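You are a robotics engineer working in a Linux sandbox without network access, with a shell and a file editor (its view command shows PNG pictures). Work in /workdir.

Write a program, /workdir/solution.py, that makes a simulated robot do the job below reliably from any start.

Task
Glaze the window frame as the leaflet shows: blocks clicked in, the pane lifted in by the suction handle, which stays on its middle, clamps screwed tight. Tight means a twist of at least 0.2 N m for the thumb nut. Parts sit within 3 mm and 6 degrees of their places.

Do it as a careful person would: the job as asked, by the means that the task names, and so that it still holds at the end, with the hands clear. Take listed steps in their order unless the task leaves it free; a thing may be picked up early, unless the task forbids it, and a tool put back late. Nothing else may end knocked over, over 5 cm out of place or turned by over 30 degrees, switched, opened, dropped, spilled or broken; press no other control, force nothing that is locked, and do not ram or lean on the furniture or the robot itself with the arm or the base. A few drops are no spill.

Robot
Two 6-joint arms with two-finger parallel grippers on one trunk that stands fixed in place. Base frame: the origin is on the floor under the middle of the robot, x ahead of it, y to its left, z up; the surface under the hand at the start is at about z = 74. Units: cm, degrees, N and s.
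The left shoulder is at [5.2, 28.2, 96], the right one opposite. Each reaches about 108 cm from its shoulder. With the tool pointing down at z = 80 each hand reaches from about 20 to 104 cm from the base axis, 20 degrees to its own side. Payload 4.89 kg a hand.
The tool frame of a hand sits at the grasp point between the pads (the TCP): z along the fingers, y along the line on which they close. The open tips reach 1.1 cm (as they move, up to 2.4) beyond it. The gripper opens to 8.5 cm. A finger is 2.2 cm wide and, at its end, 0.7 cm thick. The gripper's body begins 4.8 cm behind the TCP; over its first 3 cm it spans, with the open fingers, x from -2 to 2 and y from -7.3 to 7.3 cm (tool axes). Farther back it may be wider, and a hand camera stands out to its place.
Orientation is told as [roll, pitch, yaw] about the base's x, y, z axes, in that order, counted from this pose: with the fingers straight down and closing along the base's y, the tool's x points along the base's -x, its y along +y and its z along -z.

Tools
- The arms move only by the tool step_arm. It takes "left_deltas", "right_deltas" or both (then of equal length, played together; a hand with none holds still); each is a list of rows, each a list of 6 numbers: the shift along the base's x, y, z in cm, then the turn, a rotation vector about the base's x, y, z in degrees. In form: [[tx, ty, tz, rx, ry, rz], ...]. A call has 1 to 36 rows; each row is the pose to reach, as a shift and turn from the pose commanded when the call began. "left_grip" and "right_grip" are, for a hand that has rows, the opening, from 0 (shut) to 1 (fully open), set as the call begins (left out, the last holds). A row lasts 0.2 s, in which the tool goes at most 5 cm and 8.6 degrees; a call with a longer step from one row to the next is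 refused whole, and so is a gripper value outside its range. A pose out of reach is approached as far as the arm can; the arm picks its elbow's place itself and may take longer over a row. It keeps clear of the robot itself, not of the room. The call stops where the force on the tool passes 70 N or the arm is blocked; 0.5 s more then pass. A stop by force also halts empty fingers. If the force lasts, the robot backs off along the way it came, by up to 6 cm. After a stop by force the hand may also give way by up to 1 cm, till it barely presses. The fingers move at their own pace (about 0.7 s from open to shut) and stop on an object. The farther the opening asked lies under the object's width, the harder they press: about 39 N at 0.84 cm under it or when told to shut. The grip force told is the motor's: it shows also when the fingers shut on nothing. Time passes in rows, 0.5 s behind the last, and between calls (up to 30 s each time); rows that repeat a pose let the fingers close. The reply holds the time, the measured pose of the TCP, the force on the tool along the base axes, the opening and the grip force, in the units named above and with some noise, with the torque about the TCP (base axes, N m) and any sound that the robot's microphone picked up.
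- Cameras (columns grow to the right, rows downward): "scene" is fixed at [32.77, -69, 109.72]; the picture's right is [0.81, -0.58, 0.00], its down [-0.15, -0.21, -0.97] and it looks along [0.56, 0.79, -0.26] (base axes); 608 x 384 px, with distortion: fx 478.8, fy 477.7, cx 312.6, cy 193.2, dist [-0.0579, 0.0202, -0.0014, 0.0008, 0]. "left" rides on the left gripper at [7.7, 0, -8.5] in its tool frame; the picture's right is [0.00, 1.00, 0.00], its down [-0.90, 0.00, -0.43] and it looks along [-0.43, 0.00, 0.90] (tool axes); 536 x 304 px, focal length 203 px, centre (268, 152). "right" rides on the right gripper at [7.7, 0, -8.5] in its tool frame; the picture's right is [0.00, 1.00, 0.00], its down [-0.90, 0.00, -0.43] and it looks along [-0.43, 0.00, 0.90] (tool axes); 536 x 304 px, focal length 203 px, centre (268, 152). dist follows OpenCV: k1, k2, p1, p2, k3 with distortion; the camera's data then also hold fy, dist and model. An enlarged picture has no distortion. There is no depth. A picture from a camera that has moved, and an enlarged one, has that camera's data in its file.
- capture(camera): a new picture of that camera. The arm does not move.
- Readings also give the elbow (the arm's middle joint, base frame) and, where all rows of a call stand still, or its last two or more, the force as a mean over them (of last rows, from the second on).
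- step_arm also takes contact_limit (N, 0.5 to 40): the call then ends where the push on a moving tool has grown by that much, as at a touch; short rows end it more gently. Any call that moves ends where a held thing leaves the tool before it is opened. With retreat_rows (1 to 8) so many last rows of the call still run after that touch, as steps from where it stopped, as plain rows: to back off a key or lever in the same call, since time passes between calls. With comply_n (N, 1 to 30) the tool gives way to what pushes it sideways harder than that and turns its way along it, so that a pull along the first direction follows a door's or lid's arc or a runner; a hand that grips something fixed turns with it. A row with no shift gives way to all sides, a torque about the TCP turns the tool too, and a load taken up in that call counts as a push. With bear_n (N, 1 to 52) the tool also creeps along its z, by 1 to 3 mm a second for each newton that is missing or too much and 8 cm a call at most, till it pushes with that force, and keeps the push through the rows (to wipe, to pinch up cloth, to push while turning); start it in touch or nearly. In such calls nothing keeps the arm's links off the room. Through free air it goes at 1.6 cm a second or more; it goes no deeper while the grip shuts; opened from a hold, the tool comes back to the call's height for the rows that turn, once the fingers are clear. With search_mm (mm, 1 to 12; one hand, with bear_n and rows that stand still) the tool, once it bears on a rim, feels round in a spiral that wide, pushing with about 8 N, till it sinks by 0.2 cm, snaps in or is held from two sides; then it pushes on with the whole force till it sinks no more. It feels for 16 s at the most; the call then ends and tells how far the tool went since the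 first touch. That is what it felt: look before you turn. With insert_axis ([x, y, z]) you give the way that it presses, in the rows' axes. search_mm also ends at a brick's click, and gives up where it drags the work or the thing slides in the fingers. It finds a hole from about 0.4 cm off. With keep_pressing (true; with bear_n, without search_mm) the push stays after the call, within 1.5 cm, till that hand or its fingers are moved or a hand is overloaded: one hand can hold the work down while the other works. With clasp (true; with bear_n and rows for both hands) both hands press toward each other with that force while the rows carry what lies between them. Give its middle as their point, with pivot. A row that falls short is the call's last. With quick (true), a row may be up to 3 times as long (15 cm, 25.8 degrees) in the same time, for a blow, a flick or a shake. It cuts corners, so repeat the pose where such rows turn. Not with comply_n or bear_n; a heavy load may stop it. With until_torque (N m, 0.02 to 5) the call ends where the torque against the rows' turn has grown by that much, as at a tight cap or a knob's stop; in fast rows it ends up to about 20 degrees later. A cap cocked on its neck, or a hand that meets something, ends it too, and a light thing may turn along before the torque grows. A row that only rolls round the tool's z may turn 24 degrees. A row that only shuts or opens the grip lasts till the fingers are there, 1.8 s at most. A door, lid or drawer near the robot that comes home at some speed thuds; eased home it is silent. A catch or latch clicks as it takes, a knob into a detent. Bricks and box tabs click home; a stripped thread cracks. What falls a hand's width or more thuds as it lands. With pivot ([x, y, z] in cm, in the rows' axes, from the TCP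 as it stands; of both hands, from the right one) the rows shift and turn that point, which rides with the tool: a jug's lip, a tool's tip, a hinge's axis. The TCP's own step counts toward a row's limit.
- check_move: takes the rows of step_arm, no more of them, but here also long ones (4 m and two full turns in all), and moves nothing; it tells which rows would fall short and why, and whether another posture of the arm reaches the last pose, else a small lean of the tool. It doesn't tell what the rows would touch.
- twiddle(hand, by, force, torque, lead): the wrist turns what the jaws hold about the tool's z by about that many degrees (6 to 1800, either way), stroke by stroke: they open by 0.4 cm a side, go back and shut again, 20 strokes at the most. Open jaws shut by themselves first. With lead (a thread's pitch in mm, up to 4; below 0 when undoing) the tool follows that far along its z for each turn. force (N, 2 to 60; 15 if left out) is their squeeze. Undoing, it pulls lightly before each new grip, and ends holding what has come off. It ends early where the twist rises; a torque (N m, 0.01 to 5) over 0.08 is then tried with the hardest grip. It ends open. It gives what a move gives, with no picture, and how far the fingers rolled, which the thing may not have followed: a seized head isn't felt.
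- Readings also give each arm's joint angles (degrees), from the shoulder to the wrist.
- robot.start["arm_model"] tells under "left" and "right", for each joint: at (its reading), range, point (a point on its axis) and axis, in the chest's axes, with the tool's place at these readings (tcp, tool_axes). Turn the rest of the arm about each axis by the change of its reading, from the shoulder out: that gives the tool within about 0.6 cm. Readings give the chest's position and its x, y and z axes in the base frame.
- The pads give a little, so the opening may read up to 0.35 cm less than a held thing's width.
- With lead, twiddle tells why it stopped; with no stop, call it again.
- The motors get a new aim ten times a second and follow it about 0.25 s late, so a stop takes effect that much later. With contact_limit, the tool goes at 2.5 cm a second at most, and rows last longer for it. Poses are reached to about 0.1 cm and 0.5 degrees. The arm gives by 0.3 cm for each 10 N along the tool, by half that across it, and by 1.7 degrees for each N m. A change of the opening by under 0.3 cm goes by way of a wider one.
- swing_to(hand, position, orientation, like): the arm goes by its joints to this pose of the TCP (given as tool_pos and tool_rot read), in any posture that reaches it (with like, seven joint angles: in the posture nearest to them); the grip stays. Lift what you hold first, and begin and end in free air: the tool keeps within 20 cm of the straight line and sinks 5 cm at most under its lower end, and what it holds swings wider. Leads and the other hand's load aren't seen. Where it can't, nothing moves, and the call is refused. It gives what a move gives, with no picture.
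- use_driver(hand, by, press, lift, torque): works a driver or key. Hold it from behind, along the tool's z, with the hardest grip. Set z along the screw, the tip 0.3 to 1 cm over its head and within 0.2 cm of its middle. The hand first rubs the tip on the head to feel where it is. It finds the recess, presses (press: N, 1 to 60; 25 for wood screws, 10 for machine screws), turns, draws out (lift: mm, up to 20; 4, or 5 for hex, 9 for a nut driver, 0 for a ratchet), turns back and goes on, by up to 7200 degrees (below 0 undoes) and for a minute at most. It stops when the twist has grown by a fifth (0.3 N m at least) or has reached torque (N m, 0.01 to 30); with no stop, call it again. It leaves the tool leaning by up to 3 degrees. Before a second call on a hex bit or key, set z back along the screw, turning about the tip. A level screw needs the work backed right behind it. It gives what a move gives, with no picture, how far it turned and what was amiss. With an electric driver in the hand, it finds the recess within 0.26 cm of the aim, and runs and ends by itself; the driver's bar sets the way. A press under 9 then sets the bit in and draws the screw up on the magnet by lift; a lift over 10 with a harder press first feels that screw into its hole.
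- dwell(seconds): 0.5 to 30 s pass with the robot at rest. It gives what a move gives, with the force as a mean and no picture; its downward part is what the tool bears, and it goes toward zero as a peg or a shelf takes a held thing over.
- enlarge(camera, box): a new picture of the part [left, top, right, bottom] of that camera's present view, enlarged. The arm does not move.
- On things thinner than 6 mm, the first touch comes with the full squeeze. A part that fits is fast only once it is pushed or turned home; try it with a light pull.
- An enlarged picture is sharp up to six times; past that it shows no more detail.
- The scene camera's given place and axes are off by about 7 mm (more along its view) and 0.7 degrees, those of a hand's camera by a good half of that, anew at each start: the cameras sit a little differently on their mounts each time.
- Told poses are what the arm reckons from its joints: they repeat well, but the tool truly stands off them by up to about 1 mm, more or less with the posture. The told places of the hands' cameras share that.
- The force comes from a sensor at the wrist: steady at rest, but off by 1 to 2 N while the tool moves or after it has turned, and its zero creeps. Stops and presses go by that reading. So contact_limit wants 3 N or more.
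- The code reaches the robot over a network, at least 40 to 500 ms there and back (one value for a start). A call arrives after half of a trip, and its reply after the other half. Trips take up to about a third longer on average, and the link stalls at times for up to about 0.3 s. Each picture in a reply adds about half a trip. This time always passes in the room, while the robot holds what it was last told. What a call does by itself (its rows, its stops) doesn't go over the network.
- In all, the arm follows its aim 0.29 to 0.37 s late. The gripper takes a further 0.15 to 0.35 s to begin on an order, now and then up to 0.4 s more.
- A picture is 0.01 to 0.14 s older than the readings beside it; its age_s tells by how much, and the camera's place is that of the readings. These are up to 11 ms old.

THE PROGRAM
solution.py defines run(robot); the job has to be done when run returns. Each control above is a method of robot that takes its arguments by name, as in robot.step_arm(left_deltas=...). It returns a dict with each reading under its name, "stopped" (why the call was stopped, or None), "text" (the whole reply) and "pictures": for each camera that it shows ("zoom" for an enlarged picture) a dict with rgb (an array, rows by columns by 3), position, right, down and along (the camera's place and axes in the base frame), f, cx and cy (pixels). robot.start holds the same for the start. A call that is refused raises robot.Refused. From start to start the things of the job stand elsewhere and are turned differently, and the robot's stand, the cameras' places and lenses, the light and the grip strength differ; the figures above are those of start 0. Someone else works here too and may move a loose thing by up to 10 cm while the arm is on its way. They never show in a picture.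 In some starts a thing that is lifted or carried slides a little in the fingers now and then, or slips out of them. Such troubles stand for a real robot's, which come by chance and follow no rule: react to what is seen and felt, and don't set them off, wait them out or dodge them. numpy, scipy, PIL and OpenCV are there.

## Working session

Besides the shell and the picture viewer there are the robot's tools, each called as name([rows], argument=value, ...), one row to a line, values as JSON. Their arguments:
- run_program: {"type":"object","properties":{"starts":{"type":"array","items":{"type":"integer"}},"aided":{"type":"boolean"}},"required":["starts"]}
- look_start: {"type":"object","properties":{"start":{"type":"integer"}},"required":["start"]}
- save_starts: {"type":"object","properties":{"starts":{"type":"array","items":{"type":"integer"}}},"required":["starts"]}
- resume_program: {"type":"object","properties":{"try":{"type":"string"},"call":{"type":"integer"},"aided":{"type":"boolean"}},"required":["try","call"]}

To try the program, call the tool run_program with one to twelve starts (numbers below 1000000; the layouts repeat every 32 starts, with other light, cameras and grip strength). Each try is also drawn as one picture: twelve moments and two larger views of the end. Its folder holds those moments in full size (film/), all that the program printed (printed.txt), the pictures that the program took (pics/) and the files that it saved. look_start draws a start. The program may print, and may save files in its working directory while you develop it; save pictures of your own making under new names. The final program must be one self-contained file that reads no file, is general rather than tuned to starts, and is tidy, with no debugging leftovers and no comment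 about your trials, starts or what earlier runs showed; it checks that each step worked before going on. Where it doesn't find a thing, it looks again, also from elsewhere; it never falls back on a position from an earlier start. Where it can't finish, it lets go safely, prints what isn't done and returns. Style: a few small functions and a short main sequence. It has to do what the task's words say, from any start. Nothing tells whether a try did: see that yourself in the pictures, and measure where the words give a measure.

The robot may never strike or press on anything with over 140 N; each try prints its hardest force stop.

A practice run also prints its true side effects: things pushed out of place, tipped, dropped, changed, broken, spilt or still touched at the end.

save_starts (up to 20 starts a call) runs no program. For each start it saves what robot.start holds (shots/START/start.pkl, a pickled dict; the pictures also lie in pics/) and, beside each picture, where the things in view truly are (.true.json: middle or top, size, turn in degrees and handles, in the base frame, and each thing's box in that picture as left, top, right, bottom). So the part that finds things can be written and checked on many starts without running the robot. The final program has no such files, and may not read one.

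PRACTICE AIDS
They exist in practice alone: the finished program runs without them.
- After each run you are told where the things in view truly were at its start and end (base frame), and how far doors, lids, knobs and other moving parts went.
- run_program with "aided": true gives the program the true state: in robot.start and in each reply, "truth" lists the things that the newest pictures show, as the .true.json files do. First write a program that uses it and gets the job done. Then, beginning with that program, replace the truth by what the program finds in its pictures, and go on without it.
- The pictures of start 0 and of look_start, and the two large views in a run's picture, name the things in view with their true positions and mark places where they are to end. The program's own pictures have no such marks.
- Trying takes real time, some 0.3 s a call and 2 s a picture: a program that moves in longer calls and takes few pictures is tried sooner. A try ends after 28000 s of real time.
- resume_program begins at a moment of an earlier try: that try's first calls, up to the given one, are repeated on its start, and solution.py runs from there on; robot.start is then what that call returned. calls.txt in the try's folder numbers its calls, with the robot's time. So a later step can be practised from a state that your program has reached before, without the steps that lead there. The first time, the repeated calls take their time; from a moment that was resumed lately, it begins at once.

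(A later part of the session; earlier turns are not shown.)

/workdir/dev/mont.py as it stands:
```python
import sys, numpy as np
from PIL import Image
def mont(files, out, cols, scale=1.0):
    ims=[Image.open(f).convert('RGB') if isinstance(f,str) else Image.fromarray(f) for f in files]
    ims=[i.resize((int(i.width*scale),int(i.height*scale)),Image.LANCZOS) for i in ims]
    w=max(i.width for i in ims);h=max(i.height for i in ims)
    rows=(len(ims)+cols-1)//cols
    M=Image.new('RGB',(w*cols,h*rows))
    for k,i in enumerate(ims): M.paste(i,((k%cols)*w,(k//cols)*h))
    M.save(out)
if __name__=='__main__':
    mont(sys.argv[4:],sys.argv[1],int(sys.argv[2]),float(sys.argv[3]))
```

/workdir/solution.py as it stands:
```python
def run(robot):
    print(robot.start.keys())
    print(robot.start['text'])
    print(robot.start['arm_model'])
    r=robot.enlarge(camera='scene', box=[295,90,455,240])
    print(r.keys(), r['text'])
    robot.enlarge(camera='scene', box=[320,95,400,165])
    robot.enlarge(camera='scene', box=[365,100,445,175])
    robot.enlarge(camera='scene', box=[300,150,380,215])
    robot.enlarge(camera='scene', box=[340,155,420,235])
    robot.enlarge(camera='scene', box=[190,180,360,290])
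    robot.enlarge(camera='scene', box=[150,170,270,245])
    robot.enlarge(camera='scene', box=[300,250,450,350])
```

View /workdir/tmp/m.png

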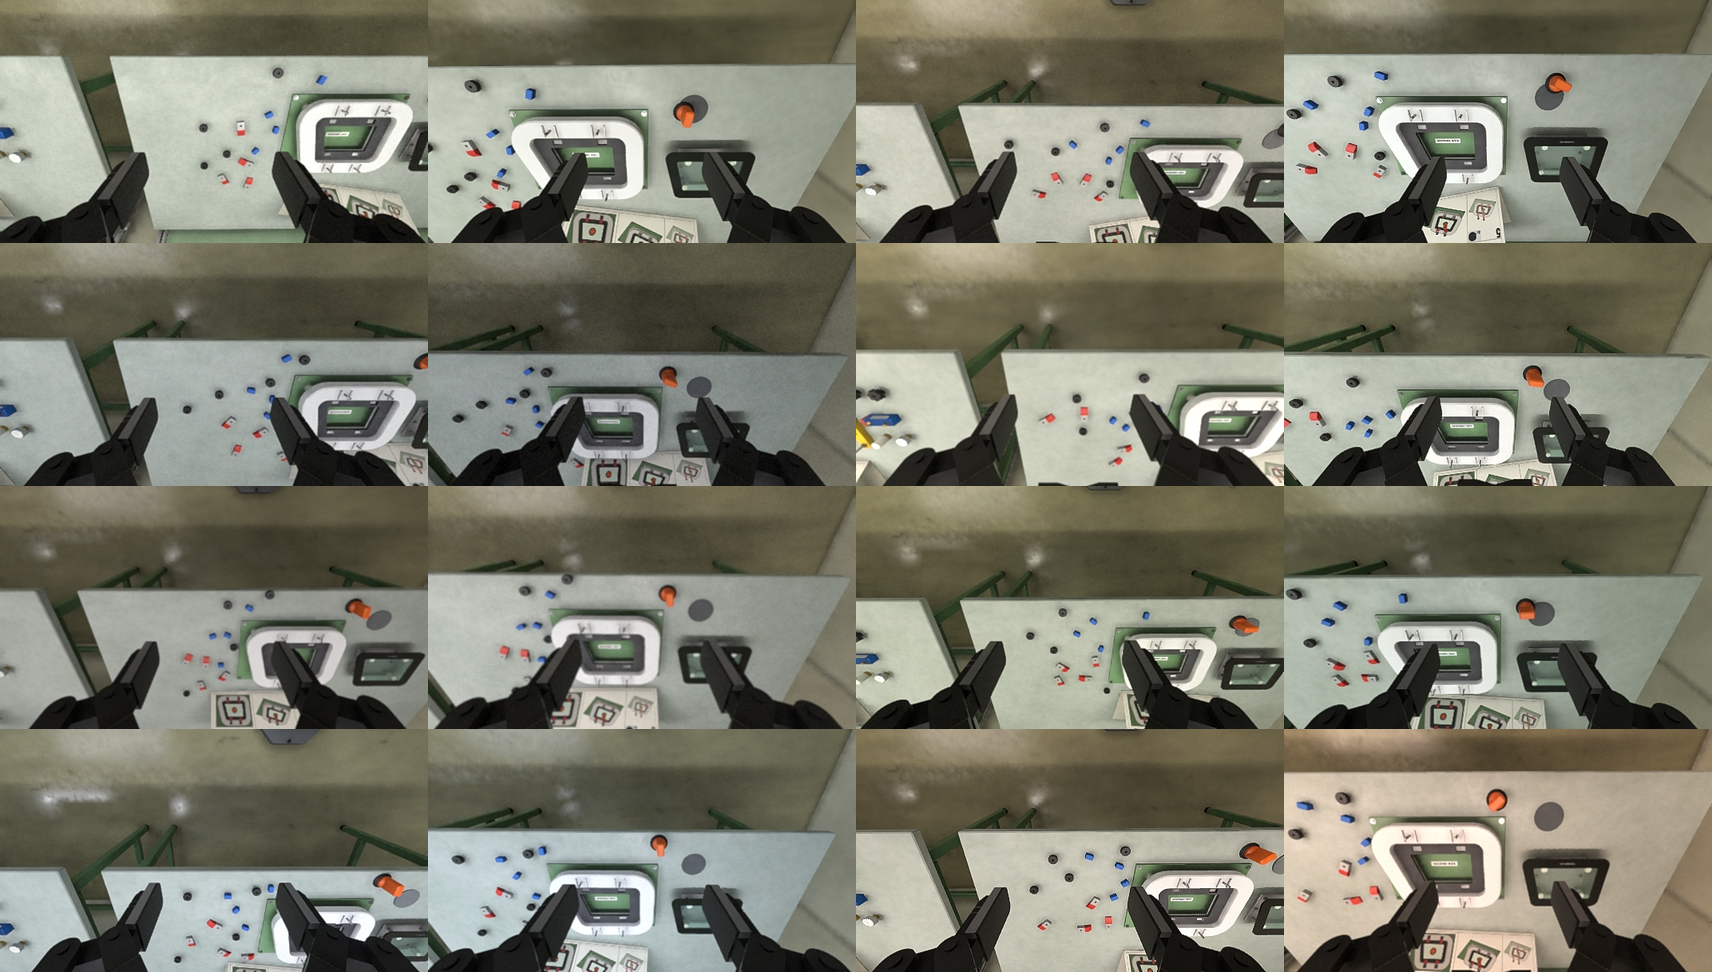

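```bash
cd /workdir; cat > dev/base.py <<'E'
import numpy as np, cv2
from scipy.spatial.transform import Rotation as Rot
R0=np.diag([-1.,1,-1])
class Arm:
    def __init__(s,robot,side):
        s.robot=robot; s.side=side; s.take(robot.start)
    def take(s,r):
        s.r=r
        if s.side+'_tool_pos' in r:
            s.p=np.array(r[s.side+'_tool_pos'],float)
            s.R=Rot.from_euler('xyz',r[s.side+'_tool_rot'],degrees=True)
        return r
    def step(s,rows,grip=None,**k):
        a={s.side+'_deltas':[[float(x) for x in r] for r in rows]}
        if grip is not None: a[s.side+'_grip']=float(grip)
        return s.take(s.robot.step_arm(**a,**k))
    def go(s,p,yaw=None,pitch=0,roll=0,grip=None,v=4.5,w=8,**k):
        R=s.R if yaw is None else Rot.from_euler('xyz',[roll,pitch,yaw],degrees=True)
        d=np.array(p,float)-s.p; rv=(R*s.R.inv()).as_rotvec(degrees=True)
        n=int(max(1,np.ceil(np.linalg.norm(d)/v),np.ceil(np.linalg.norm(rv)/w)))
        return s.step([np.r_[d,rv]*(i+1)/n for i in range(n)],grip,**k)
E
cat dev/base.py > solution.py; cat >> solution.py <<'E'
def run(robot):
    for b in ([112,120,300,270],[112,135,205,200],[170,130,265,195],[120,185,220,265],[190,180,290,260]):
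        robot.enlarge(camera='scene', box=b)
    L=Arm(robot,'left'); R=Arm(robot,'right')
    r=L.go([80,26,92],0); print(r['text'], r['pictures'].keys(), r.keys())
    robot.capture(camera='left')
    r=L.go([60,35,100],0)
    r=R.go([82,-4,92],0); print(r['text'], r['pictures'].keys())
    r=robot.capture(camera='right'); print(r['text'])
    robot.enlarge(camera='right', box=[134,40,402,192])
    r=R.go([78,-4,85],0); print(r['text'], r['pictures'].keys())
    r=robot.capture(camera='right')
    robot.enlarge(camera='right', box=[134,40,402,192])
E
```

```text
(no output)
```

run_program(starts=[13], aided=true)

```text
start 13: the program ran to its end; ended at 9 s after 14 calls; force stops 0; side effects: none; picture: runs/003_start13/film.png
truly, at the start (base frame, cm): black-edged pane middle [84.5, 26.3, 78.7], turned -90.0 degrees; suction handle middle [67.8, 19.4, 76.9], turned -116.0 degrees; glass clamp middle [97.0, -25.5, 74.6], turned 81.0 degrees; glass clamp middle [93.9, -34.2, 74.6], turned 104.0 degrees; glass clamp middle [104.4, -29.1, 74.6], turned 171.0 degrees; glass clamp middle [98.9, -51.8, 74.6], turned 27.0 degrees; setting block middle [76.1, -26.9, 74.8], turned -165.0 degrees; thumb nut middle [67.5, -37.6, 74.8], turned 15.0 degrees; setting block middle [72.6, -30.9, 74.8], turned -137.0 degrees; thumb nut middle [84.4, -29.1, 74.8], turned -38.0 degrees; setting block middle [65.3, -30.7, 74.8], turned -1.0 degrees; thumb nut middle [78.0, -48.5, 74.8], turned 121.0 degrees; setting block middle [82.8, -36.1, 74.8], turned -71.0 degrees; thumb nut middle [62.8, -46.0, 74.8], turned -140.0 degrees
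truly, at the end (base frame, cm): black-edged pane middle [84.5, 26.3, 78.7], turned -90.0 degrees; suction handle middle [67.8, 19.4, 76.9], turned -116.0 degrees; glass clamp middle [97.0, -25.5, 74.6], turned 81.0 degrees; glass clamp middle [93.9, -34.2, 74.6], turned 104.0 degrees; glass clamp middle [104.4, -29.1, 74.6], turned 171.0 degrees; glass clamp middle [98.9, -51.8, 74.6], turned 27.0 degrees; setting block middle [76.1, -26.9, 74.8], turned -165.0 degrees; thumb nut middle [67.5, -37.6, 74.8], turned 15.0 degrees; setting block middle [72.6, -30.9, 74.8], turned -137.0 degrees; thumb nut middle [84.4, -29.1, 74.8], turned -38.0 degrees; setting block middle [65.3, -30.7, 74.8], turned -1.0 degrees; thumb nut middle [78.0, -48.5, 74.8], turned 121.0 degrees; setting block middle [82.8, -36.1, 74.8], turned -71.0 degrees; thumb nut middle [62.8, -46.0, 74.8], turned -140.0 degrees; leaflet middle [115.1, 0.0, 87.3], turned -80.0 degrees
1, 89.9, 2.0]
left_elbow: [33.33, 40.29, 128.6]
right_tool_pos: [64.63, -41.36, 103.74]
right_tool_rot: [0.0, 0.0, 0.0]
right_contact_force: [0.0, 0.0, 0.1]
right_ft_torque: [-0.02, -0.02, 0.0]
right_width: 8.51
right_finger_force: 0.1
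right_joint angles: [-12.6, 12.3, 0.0, 91.9, 104.2, 90.0, -12.6]
right_elbow: [15.0, -43.3, 137.51]
left joints allow a turn about the tool's z of: [170.0, -170.0]
chest position: [0.03, 0.03, 95.99]
chest axes: [[1.0, 0.0, -0.0001], [0.0, 1.0, -0.0001], [0.0001, 0.0001, 1.0]] dict_keys([]) dict_keys(['stopped', 'text', 'clock', 'left_tool_pos', 'left_tool_rot', 'left_contact_force', 'left_ft_torque', 'left_width', 'left_finger_force', 'left_joint angles', 'left_elbow', 'right_tool_pos', 'right_tool_rot', 'right_contact_force', 'right_ft_torque', 'right_width', 'right_finger_force', 'right_joint angles', 'right_elbow', "left joints allow a turn about the tool's z of", 'chest position', 'chest axes', 'truth', 'pictures'])
clock: 7.8
left_tool_pos: [59.99, 35.01, 99.94]
left_tool_rot: [0.0, 0.0, 0.0]
left_contact_force: [0.3, 0.5, -0.1]
left_ft_torque: [-0.05, 0.04, 0.0]
left_width: 8.51
left_finger_force: 0.1
left_joint angles: [-6.9, 8.3, 0.0, 102.5, 110.8, 90.0, -6.9]
left_elbow: [12.08, 42.01, 138.12]
right_tool_pos: [82.0, -4.01, 91.99]
right_tool_rot: [-0.1, 0.1, 0.0]
right_contact_force: [-0.3, 0.4, 0.0]
right_ft_torque: [-0.04, -0.05, 0.01]
right_width: 8.51
right_finger_force: 0.0
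right_joint angles: [17.5, 55.3, 0.0, 40.5, 95.7, 90.1, 17.5]
right_elbow: [39.1, -30.8, 120.19]
right joints allow a turn about the tool's z of: [150.0, -190.0]
chest position: [0.02, 0.03, 95.99]
chest axes: [[1.0, 0.0002, -0.0001], [-0.0002, 1.0, -0.0001], [0.0001, 0.0001, 1.0]] dict_keys([])
taken
clock: 9.2
left_tool_pos: [59.99, 34.99, 99.94]
left_tool_rot: [0.0, 0.0, 0.0]
left_contact_force: [-0.2, 0.2, -0.1]
left_ft_torque: [-0.02, -0.02, -0.01]
left_width: 8.51
left_finger_force: 0.0
left_joint angles: [-6.9, 8.3, 0.0, 102.5, 110.8, 90.0, -6.9]
left_elbow: [12.2, 42.0, 138.1]
right_tool_pos: [78.0, -4.04, 85.04]
right_tool_rot: [0.0, 0.0, 0.0]
right_contact_force: [0.3, 0.4, -0.2]
right_ft_torque: [-0.07, 0.05, -0.01]
right_width: 8.51
right_finger_force: 0.0
right_joint angles: [18.3, 51.7, 0.0, 57.9, 109.6, 90.0, 18.3]
right_elbow: [37.41, -30.91, 122.4]
right joints allow a turn about the tool's z of: [150.0, -190.0]
chest position: [0.02, 0.02, 95.99]
chest axes: [[1.0, 0.0, 0.0], [0.0, 1.0, 0.0], [0.0, 0.0, 1.0]] dict_keys([])
```

```bash
cd /workdir/runs/003_start13/pics; ls; python3 /workdir/dev/mont.py /workdir/tmp/m.png 2 1.4 00[2-5]_zoom.png; python3 /workdir/dev/mont.py /workdir/tmp/m2.png 2 1.5 $(ls *.png | tail -5)
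```

```text
000_left.json
000_left.png
000_right.json
000_right.png
000_scene.json
000_scene.png
001_zoom.json
001_zoom.png
002_zoom.json
002_zoom.png
003_zoom.json
003_zoom.png
004_zoom.json
004_zoom.png
005_zoom.json
005_zoom.png
007_left.json
007_left.png
011_right.json
011_right.png
012_zoom.json
012_zoom.png
014_right.json
014_right.png
015_zoom.json
015_zoom.png
```

View /workdir/tmp/m.png

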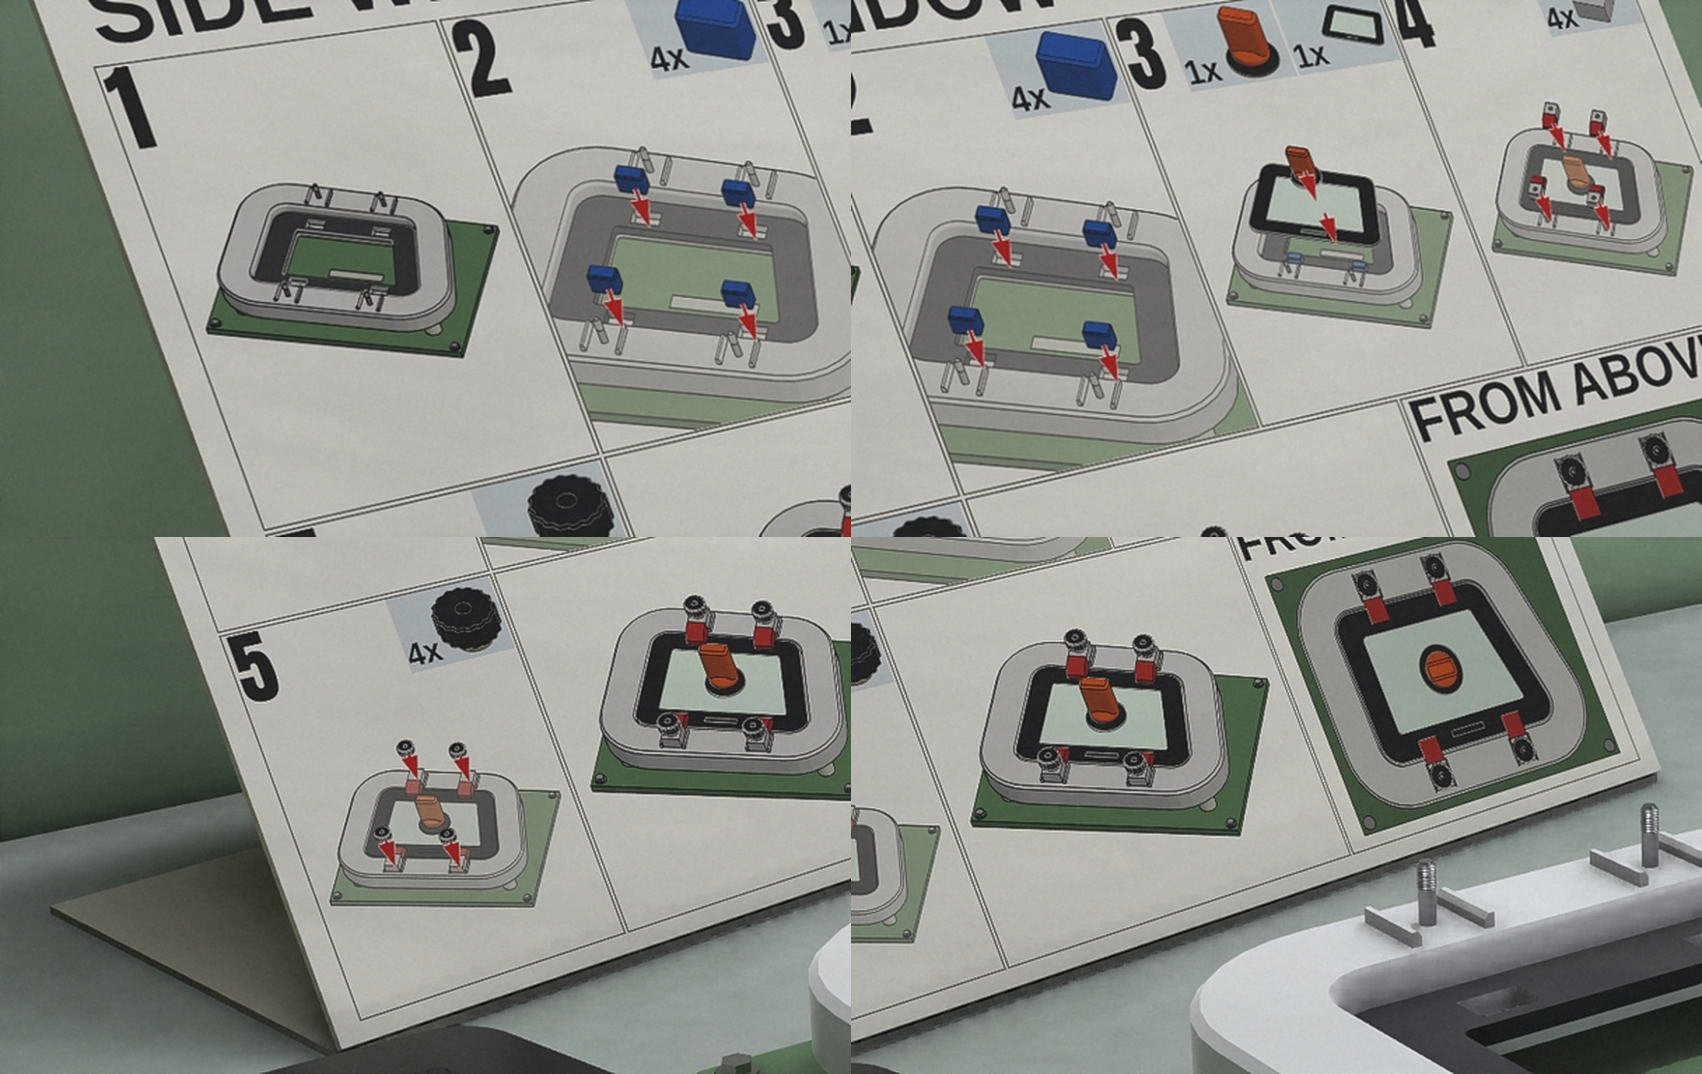

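View /workdir/tmp/m2.png

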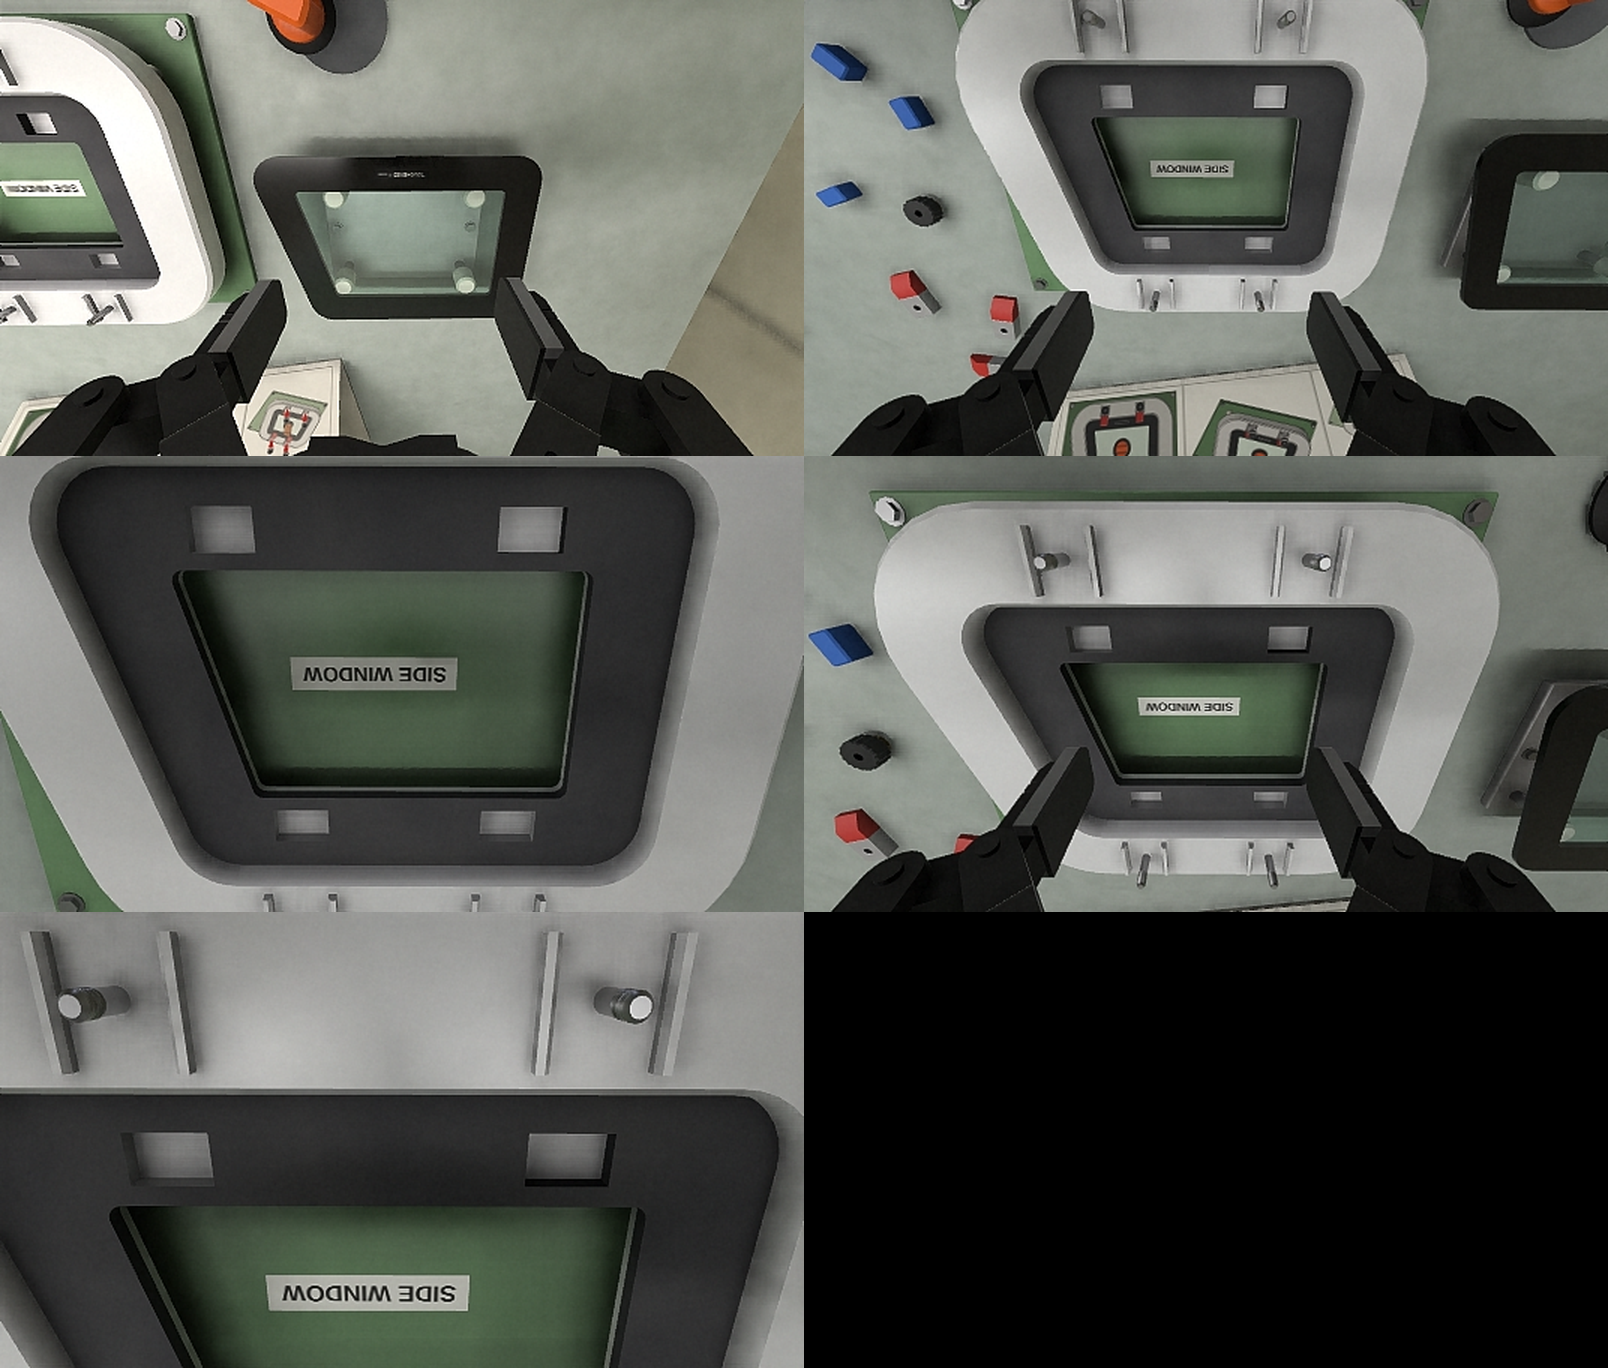

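```bash
cd /workdir; cat > dev/t1.py <<'E'
import json,pickle,numpy as np,cv2
from scipy.spatial.transform import Rotation as Rot
np.set_printoptions(precision=3,suppress=True,linewidth=200)
R0=np.diag([-1.,1,-1])
def project(pic,P):
    d=np.asarray(P,float)-np.array(pic['position'])
    z=d@np.array(pic['along'])
    return np.stack([pic['cx']+pic['f']*(d@np.array(pic['right']))/z, pic['cy']+pic['f']*(d@np.array(pic['down']))/z],-1)
def ortho(pic,x0,x1,y0,y1,z,res):
    X,Y=np.meshgrid(np.arange(x0,x1,res),np.arange(y0,y1,res),indexing='ij')
    uv=project(pic,np.stack([X,Y,np.full_like(X,z)],-1)).astype(np.float32)
    return cv2.remap(pic['rgb'],uv[...,0],uv[...,1],cv2.INTER_CUBIC)
if __name__=='__main__':
  ims=[]
  for s in range(16):
    st=pickle.load(open(f'shots/{s}/start.pkl','rb'))
    o=[]
    for h in ('left','right'):
        R=Rot.from_euler('xyz',st[h+'_tool_rot'],degrees=True).as_matrix()@R0
        p=st['pictures'][h]
        o+= [R.T@(np.array(p['position'])-st[h+'_tool_pos']), R.T@np.array(p['along'])]
    pane=[t for t in json.load(open(f'shots/{s}/pics/000_scene.true.json'))['things'] if 'pane' in t['name']][0]
    print(s,*o,pane['centre'])
    c=pane['centre']
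    ims.append(ortho(st['pictures']['left'],c[0]-30,c[0]+35,c[1]-55,c[1]+15,78,0.17))
  from mont import mont
  mont(ims,'tmp/m.png',4)
E
python3 dev/t1.py
```

```text
0 [ 7.64 -0.02 -8.52] [-0.432  0.001  0.902] [ 7.655  0.053 -8.613] [-0.431  0.001  0.902] [84.5, 41.3, 78.7]
1 [ 7.72 -0.04 -8.57] [-0.432  0.     0.902] [ 7.65 -0.04 -8.64] [-0.432  0.     0.902] [84.5, 31.3, 78.7]
2 [ 7.72   0.023 -8.55 ] [-0.431  0.001  0.902] [ 7.7   -0.032 -8.61 ] [-0.431  0.     0.902] [89.5, 31.3, 78.7]
3 [ 7.67 -0.05 -8.58] [-0.429 -0.001  0.903] [ 7.625  0.05  -8.653] [-0.429  0.     0.903] [89.5, 26.3, 78.7]
4 [ 7.76  -0.024 -8.58 ] [-0.43   0.001  0.903] [ 7.66 -0.04 -8.65] [-0.43   0.     0.903] [84.5, 31.3, 78.7]
5 [ 7.69  0.04 -8.52] [-0.43   0.     0.903] [ 7.705 -0.02  -8.633] [-0.429  0.     0.903] [89.5, 41.3, 78.7]
6 [ 7.66 -0.02 -8.54] [-0.431 -0.     0.902] [ 7.66  0.02 -8.61] [-0.43   0.001  0.903] [89.5, 21.3, 78.7]
7 [ 7.705  0.06  -8.553] [-0.43   0.001  0.903] [ 7.71 -0.05 -8.65] [-0.43   0.002  0.903] [84.5, 36.3, 78.7]
8 [ 7.695  0.035 -8.543] [-0.429  0.001  0.903] [ 7.72 -0.01 -8.59] [-0.429  0.002  0.903] [89.5, 21.3, 78.7]
9 [ 7.69  0.05 -8.55] [-0.431  0.001  0.902] [ 7.745  0.024 -8.624] [-0.431  0.     0.902] [84.5, 31.3, 78.7]
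10 [ 7.64  0.05 -8.54] [-0.431 -0.001  0.902] [ 7.74   0.016 -8.61 ] [-0.431 -0.001  0.902] [84.5, 31.3, 78.7]
11 [ 7.69 -0.03 -8.52] [-0.429  0.001  0.903] [ 7.67 -0.01 -8.59] [-0.429  0.001  0.903] [84.5, 26.3, 78.7]
12 [ 7.655  0.01  -8.567] [-0.431  0.001  0.902] [ 7.71  0.03 -8.61] [-0.431 -0.     0.903] [84.5, 31.3, 78.7]
13 [ 7.69 -0.04 -8.56] [-0.431 -0.     0.902] [ 7.65  0.01 -8.63] [-0.431  0.     0.902] [84.5, 26.3, 78.7]
14 [ 7.72 -0.01 -8.56] [-0.43   0.001  0.903] [ 7.645 -0.08  -8.683] [-0.43  -0.     0.903] [84.5, 31.3, 78.7]
15 [ 7.61  0.02 -8.56] [-0.429  0.001  0.903] [ 7.7    0.038 -8.64 ] [-0.429  0.     0.904] [84.5, 26.3, 78.7]
```

View /workdir/tmp/m.png

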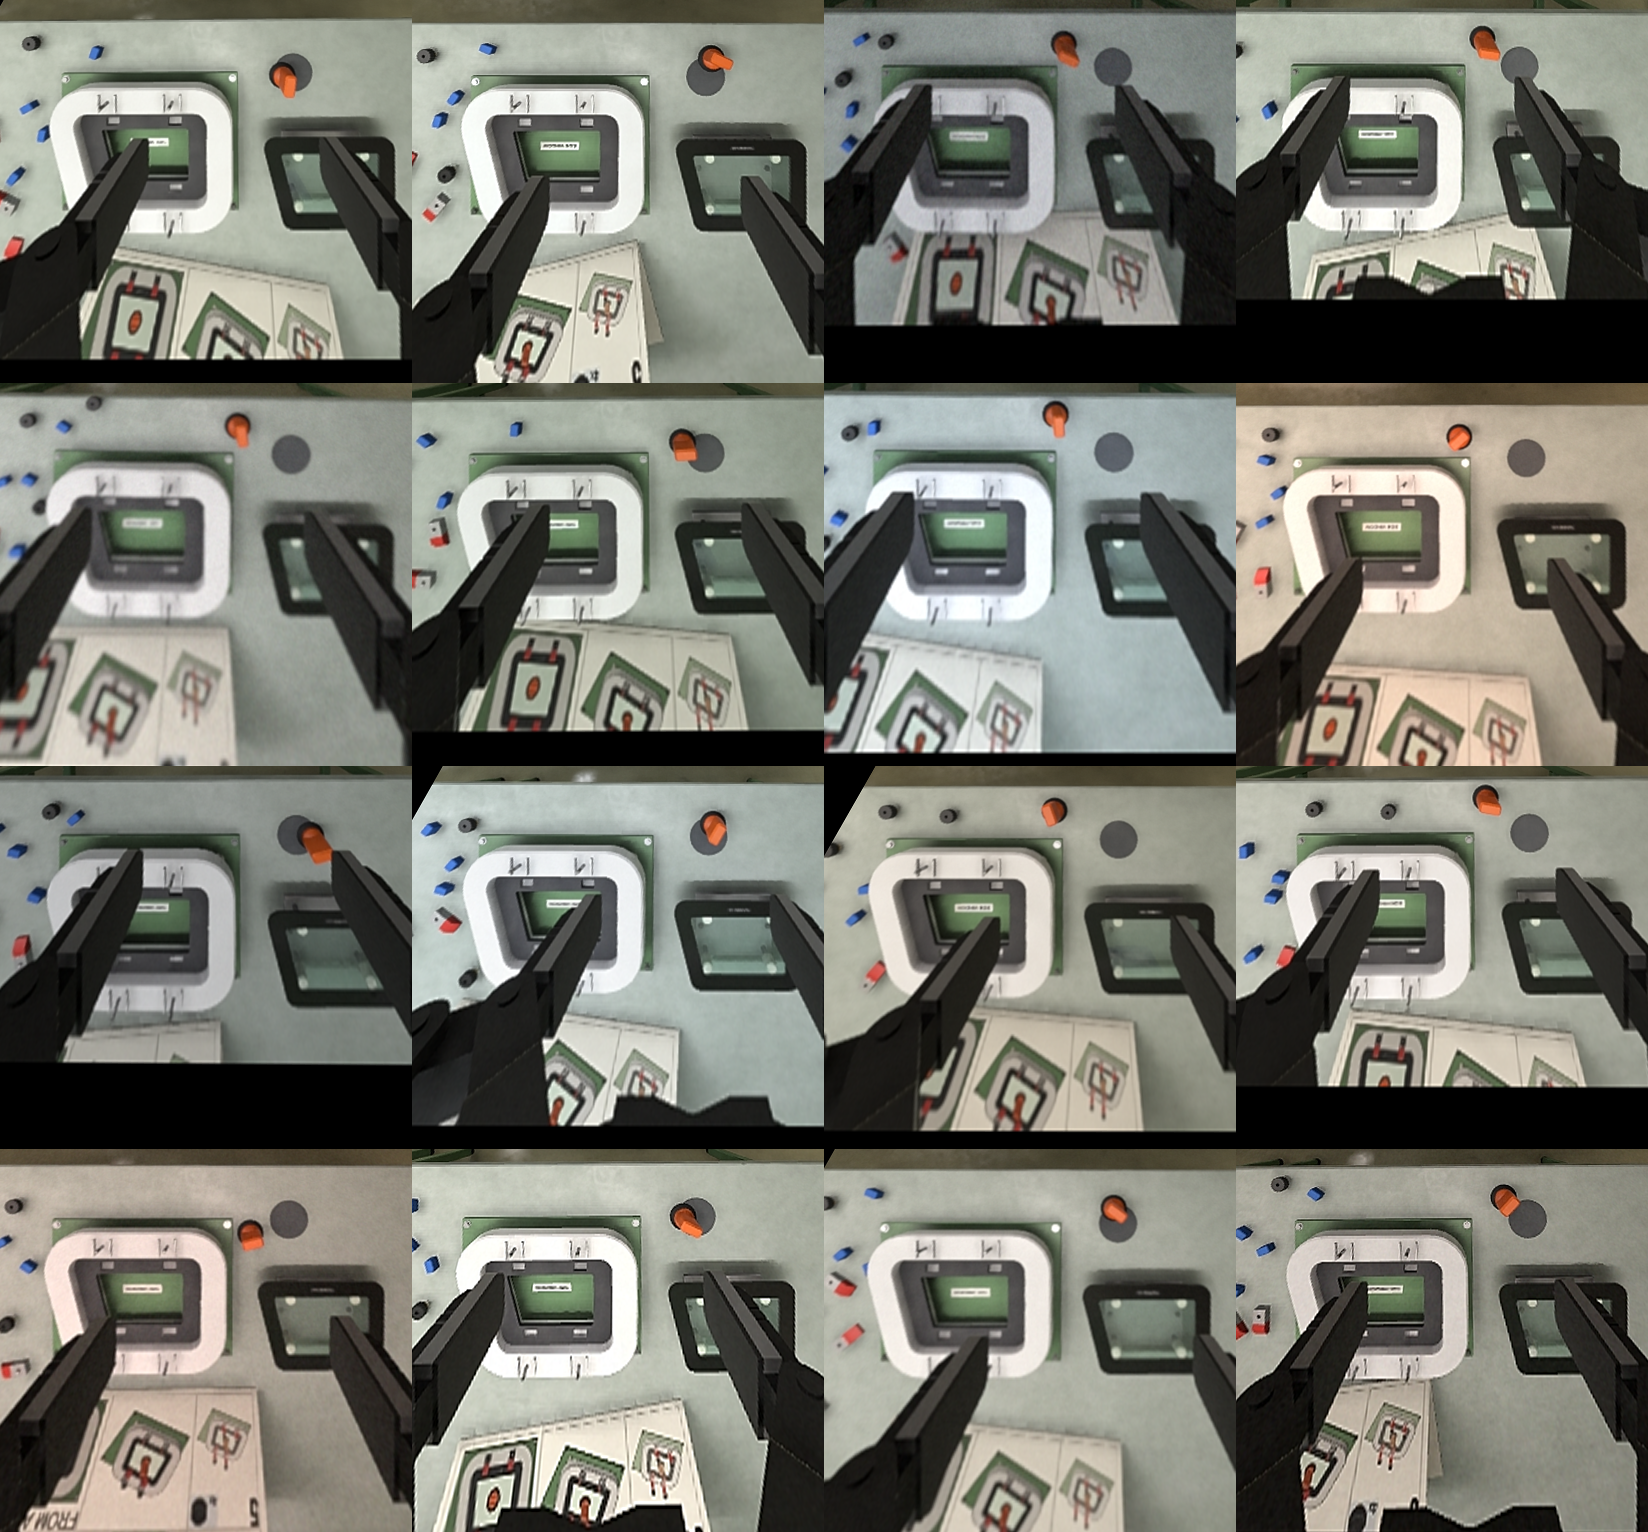

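```bash
cd /workdir; cat dev/base.py > solution.py; cat >> solution.py <<'E'
import pickle
def run(robot):
    D=[]
    def snap(A,box=None):
        r=A.take(robot.dwell(seconds=0.5))
        c=robot.capture(camera=A.side) if box is None else robot.enlarge(camera=A.side,box=box)
        pic=list(c['pictures'].values())[0]
        D.append(dict(pic=pic,r={k:v for k,v in r.items() if k not in('pictures','truth')},side=A.side,box=box,truth=c.get('truth')))
    L=Arm(robot,'left'); R=Arm(robot,'right')
    for p,y,pi in [([82,26,92],0,0),([84,26,92],60,0),([84,26,92],-60,0),([84,26,88],0,20),([68,19,86],0,0),([68,19,86],64,0),([68,19,86],-26,0)]:
        L.go(p,y,pi); snap(L)
    L.go([60,45,100],0)
    for p,y,pi in [([80,-5,94],0,0),([79,-5,88],0,0),([86,-5,90],0,15),([80,-5,90],45,0),([80,-5,90],90,0),([80,-5,90],140,0),([80,-5,92],0,-20),([80,-5,90],-45,0),([80,-5,90],-90,0),([80,-5,90],-135,0),([80,-5,90],-179,0)]:
        r=R.go(p,y,pi); snap(R); print(r['stopped'])
        snap(R,[134,20,402,172])
    R.go([76,-30,90],-90)
    R.go([76,-30,90],0); snap(R)
    for g in (0.6,0.3,0.16,0):
        r=R.step([[0]*6]*5,g); snap(R); snap(R,[201,160,335,236]); print(r['right_width'],r['right_finger_force'])
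    print(robot.check_move(right_deltas=[[20,20,-8,0,0,0],[24,20,-8,0,0,0]])['text'])
    pickle.dump(D,open('data.pkl','wb'))
E
```

```text
(no output)
```

run_program(starts=[13], aided=true)

```text
start 13: the program ran to its end; ended at 104 s after 102 calls; force stops 0; side effects: none; picture: runs/004_start13/film.png
truly, at the start (base frame, cm): black-edged pane middle [84.5, 26.3, 78.7], turned -90.0 degrees; suction handle middle [67.8, 19.4, 76.9], turned -116.0 degrees; glass clamp middle [97.0, -25.5, 74.6], turned 81.0 degrees; glass clamp middle [93.9, -34.2, 74.6], turned 104.0 degrees; glass clamp middle [104.4, -29.1, 74.6], turned 171.0 degrees; glass clamp middle [98.9, -51.8, 74.6], turned 27.0 degrees; setting block middle [76.1, -26.9, 74.8], turned -165.0 degrees; thumb nut middle [67.5, -37.6, 74.8], turned 15.0 degrees; setting block middle [72.6, -30.9, 74.8], turned -137.0 degrees; thumb nut middle [84.4, -29.1, 74.8], turned -38.0 degrees; setting block middle [65.3, -30.7, 74.8], turned -1.0 degrees; thumb nut middle [78.0, -48.5, 74.8], turned 121.0 degrees; setting block middle [82.8, -36.1, 74.8], turned -71.0 degrees; thumb nut middle [62.8, -46.0, 74.8], turned -140.0 degrees
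truly, at the end (base frame, cm): black-edged pane middle [84.5, 26.3, 78.7], turned -90.0 degrees; suction handle middle [67.8, 19.4, 76.9], turned -116.0 degrees; glass clamp middle [97.0, -25.5, 74.6], turned 81.0 degrees; glass clamp middle [93.9, -34.2, 74.6], turned 104.0 degrees; glass clamp middle [104.4, -29.1, 74.6], turned 171.0 degrees; glass clamp middle [98.9, -51.8, 74.6], turned 27.0 degrees; setting block middle [76.1, -26.9, 74.8], turned -165.0 degrees; thumb nut middle [67.5, -37.6, 74.8], turned 15.0 degrees; setting block middle [72.6, -30.9, 74.8], turned -137.0 degrees; thumb nut middle [84.4, -29.1, 74.8], turned -38.0 degrees; setting block middle [65.3, -30.7, 74.8], turned -1.0 degrees; thumb nut middle [78.0, -48.5, 74.8], turned 121.0 degrees; setting block middle [82.8, -36.1, 74.8], turned -71.0 degrees; thumb nut middle [62.8, -46.0, 74.8], turned -140.0 degrees
None
None
None
None
None
None
None
None
None
None
None
5.11 0.1
2.52 0.1
1.33 0.1
0.0 27.7
right hand would fall short: row 1, 2 (row 1: joint 3 at its end (1 is at the shoulder); short by 3.8 cm and 0.0 degrees; no clear posture reaches the last pose from here)
```

```bash
cd /workdir; ls runs/004_start13; cp runs/004_start13/data.pkl tmp/d13.pkl; cat > dev/t2.py <<'E'
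from t1 import *
from mont import mont
D=pickle.load(open('tmp/d13.pkl','rb'))
for i,d in enumerate(D):
    h=d['side'];st=d['r'];p=d['pic']
    R=Rot.from_euler('xyz',st[h+'_tool_rot'],degrees=True).as_matrix()@R0
    if d['box'] is None: print(i,h,st[h+'_tool_pos'],st[h+'_tool_rot'],R.T@(np.array(p['position'])-st[h+'_tool_pos']), R.T@np.array(p['along']),R.T@np.array(p['right']),st[h+'_contact_force'])
print({k:v for k,v in D[8]['pic'].items() if k!='rgb'})
mont([d['pic']['rgb'] for d in D[1:7]+D[7:29:2]+D[29:]][:24],'tmp/m.png',4,0.85)
E
python3 dev/t2.py
```

```text
calls.txt
data.pkl
film
film.png
pics
printed.txt
solution.py
0 left [81.97, 25.95, 92.0] [0.0, 0.0, 0.0] [ 7.69 -0.01 -8.53] [-0.431 -0.     0.902] [-0.001  1.     0.   ] [-0.6, 0.3, 0.2]
1 left [84.03, 26.02, 92.06] [0.1, 0.0, 60.0] [ 7.72   0.026 -8.54 ] [-0.431 -0.001  0.903] [-0.001  1.     0.001] [-3.1, 0.5, 0.0]
2 left [84.03, 26.01, 92.02] [0.0, 0.0, -59.9] [ 7.682 -0.032 -8.51 ] [-0.431 -0.     0.902] [-0.001  1.     0.   ] [1.8, 0.1, 0.1]
3 left [83.98, 26.04, 87.98] [-0.2, 20.0, 0.1] [ 7.728 -0.062 -8.542] [-0.43  -0.001  0.903] [-0.001  1.     0.   ] [-0.4, 0.0, -0.2]
4 left [68.01, 18.97, 86.01] [0.2, -0.1, -0.2] [ 7.675 -0.037 -8.544] [-0.431 -0.     0.902] [-0.  1.  0.] [-0.2, 0.0, 0.2]
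5 left [68.01, 18.99, 85.95] [-0.1, -0.1, 64.0] [ 7.736 -0.023 -8.533] [-0.431 -0.001  0.902] [-0.001  1.     0.001] [-3.2, 0.4, 0.2]
6 left [67.97, 19.02, 85.99] [0.1, 0.0, -25.9] [ 7.662 -0.048 -8.53 ] [-0.431 -0.     0.902] [-0.001  1.    -0.   ] [0.7, 0.3, 0.3]
7 right [79.95, -4.96, 93.95] [0.0, 0.0, 0.0] [ 7.63 -0.02 -8.63] [-0.431  0.     0.902] [ 0.  1. -0.] [0.6, 0.1, 0.2]
9 right [79.02, -5.02, 88.09] [0.0, 0.0, 0.0] [ 7.68  0.   -8.62] [-0.431  0.     0.902] [-0.     1.    -0.001] [-0.2, 0.1, 0.0]
11 right [83.97, -5.07, 89.37] [0.2, 10.6, 0.1] [ 7.683  0.001 -8.654] [-0.431  0.     0.903] [-0.001  1.    -0.   ] [0.1, 0.5, -0.1]
13 right [79.99, -4.94, 90.03] [-0.3, -0.1, 44.7] [ 7.664 -0.015 -8.613] [-0.431 -0.001  0.902] [-0.     1.     0.001] [0.0, 0.4, 0.1]
15 right [79.98, -5.03, 89.97] [0.0, -0.1, 90.0] [ 7.725 -0.06  -8.613] [-0.431 -0.001  0.902] [-0.001  1.     0.001] [-0.2, -0.9, 0.0]
17 right [80.02, -5.01, 90.0] [0.3, 0.1, 140.2] [ 7.74  -0.026 -8.627] [-0.431 -0.001  0.903] [-0.     1.     0.001] [-0.6, -0.2, -0.7]
19 right [79.99, -5.0, 92.0] [-0.3, -19.9, 0.0] [ 7.58   0.035 -8.615] [-0.431 -0.     0.903] [-0.  1. -0.] [0.8, -1.0, 0.4]
21 right [80.01, -4.96, 90.01] [0.1, -0.3, -44.9] [ 7.648  0.057 -8.63 ] [-0.431  0.     0.903] [-0.001  1.    -0.001] [0.7, 0.7, 0.0]
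23 right [80.0, -5.0, 90.03] [0.1, 0.0, -89.8] [ 7.67   0.032 -8.61 ] [-0.43  -0.     0.903] [-0.001  1.     0.   ] [0.5, 0.5, 0.7]
25 right [80.0, -5.0, 89.99] [0.0, 0.0, -135.2] [ 7.708  0.03  -8.61 ] [-0.429  0.     0.903] [-0.001  1.    -0.001] [0.6, 0.6, 0.4]
27 right [80.02, -5.08, 90.01] [-0.1, 0.3, -158.1] [ 7.716  0.019 -8.61 ] [-0.43  -0.001  0.903] [-0.001  1.     0.   ] [1.3, 0.7, 0.6]
29 right [76.04, -30.01, 90.04] [0.1, -0.3, -0.1] [ 7.675  0.012 -8.6  ] [-0.431 -0.001  0.902] [-0.001  1.     0.   ] [0.3, -0.1, 0.3]
30 right [76.03, -30.01, 90.04] [0.1, -0.3, -0.1] [ 7.665  0.012 -8.6  ] [-0.431 -0.001  0.902] [-0.001  1.     0.   ] [0.1, 0.1, -0.2]
32 right [76.03, -30.01, 90.04] [0.1, -0.3, -0.1] [ 7.665  0.012 -8.6  ] [-0.431 -0.001  0.902] [-0.001  1.     0.   ] [0.0, -0.2, 0.3]
34 right [76.03, -30.01, 90.04] [0.1, -0.3, -0.1] [ 7.665  0.012 -8.6  ] [-0.431 -0.001  0.902] [-0.001  1.     0.   ] [-0.2, -0.2, 0.0]
36 right [76.03, -30.01, 90.04] [0.1, -0.3, -0.1] [ 7.665  0.012 -8.6  ] [-0.431 -0.001  0.902] [-0.001  1.     0.   ] [-0.2, 0.0, 0.3]
{'position': array([ 72.32,  -4.98, 102.58]), 'right': array([-0.,  1.,  0.]), 'down': array([0.902, 0.   , 0.431]), 'along': array([ 0.431,  0.   , -0.902]), 'f': 406.9, 'cx': 268.0, 'cy': 264.0, 'age_s': 0.042}
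```

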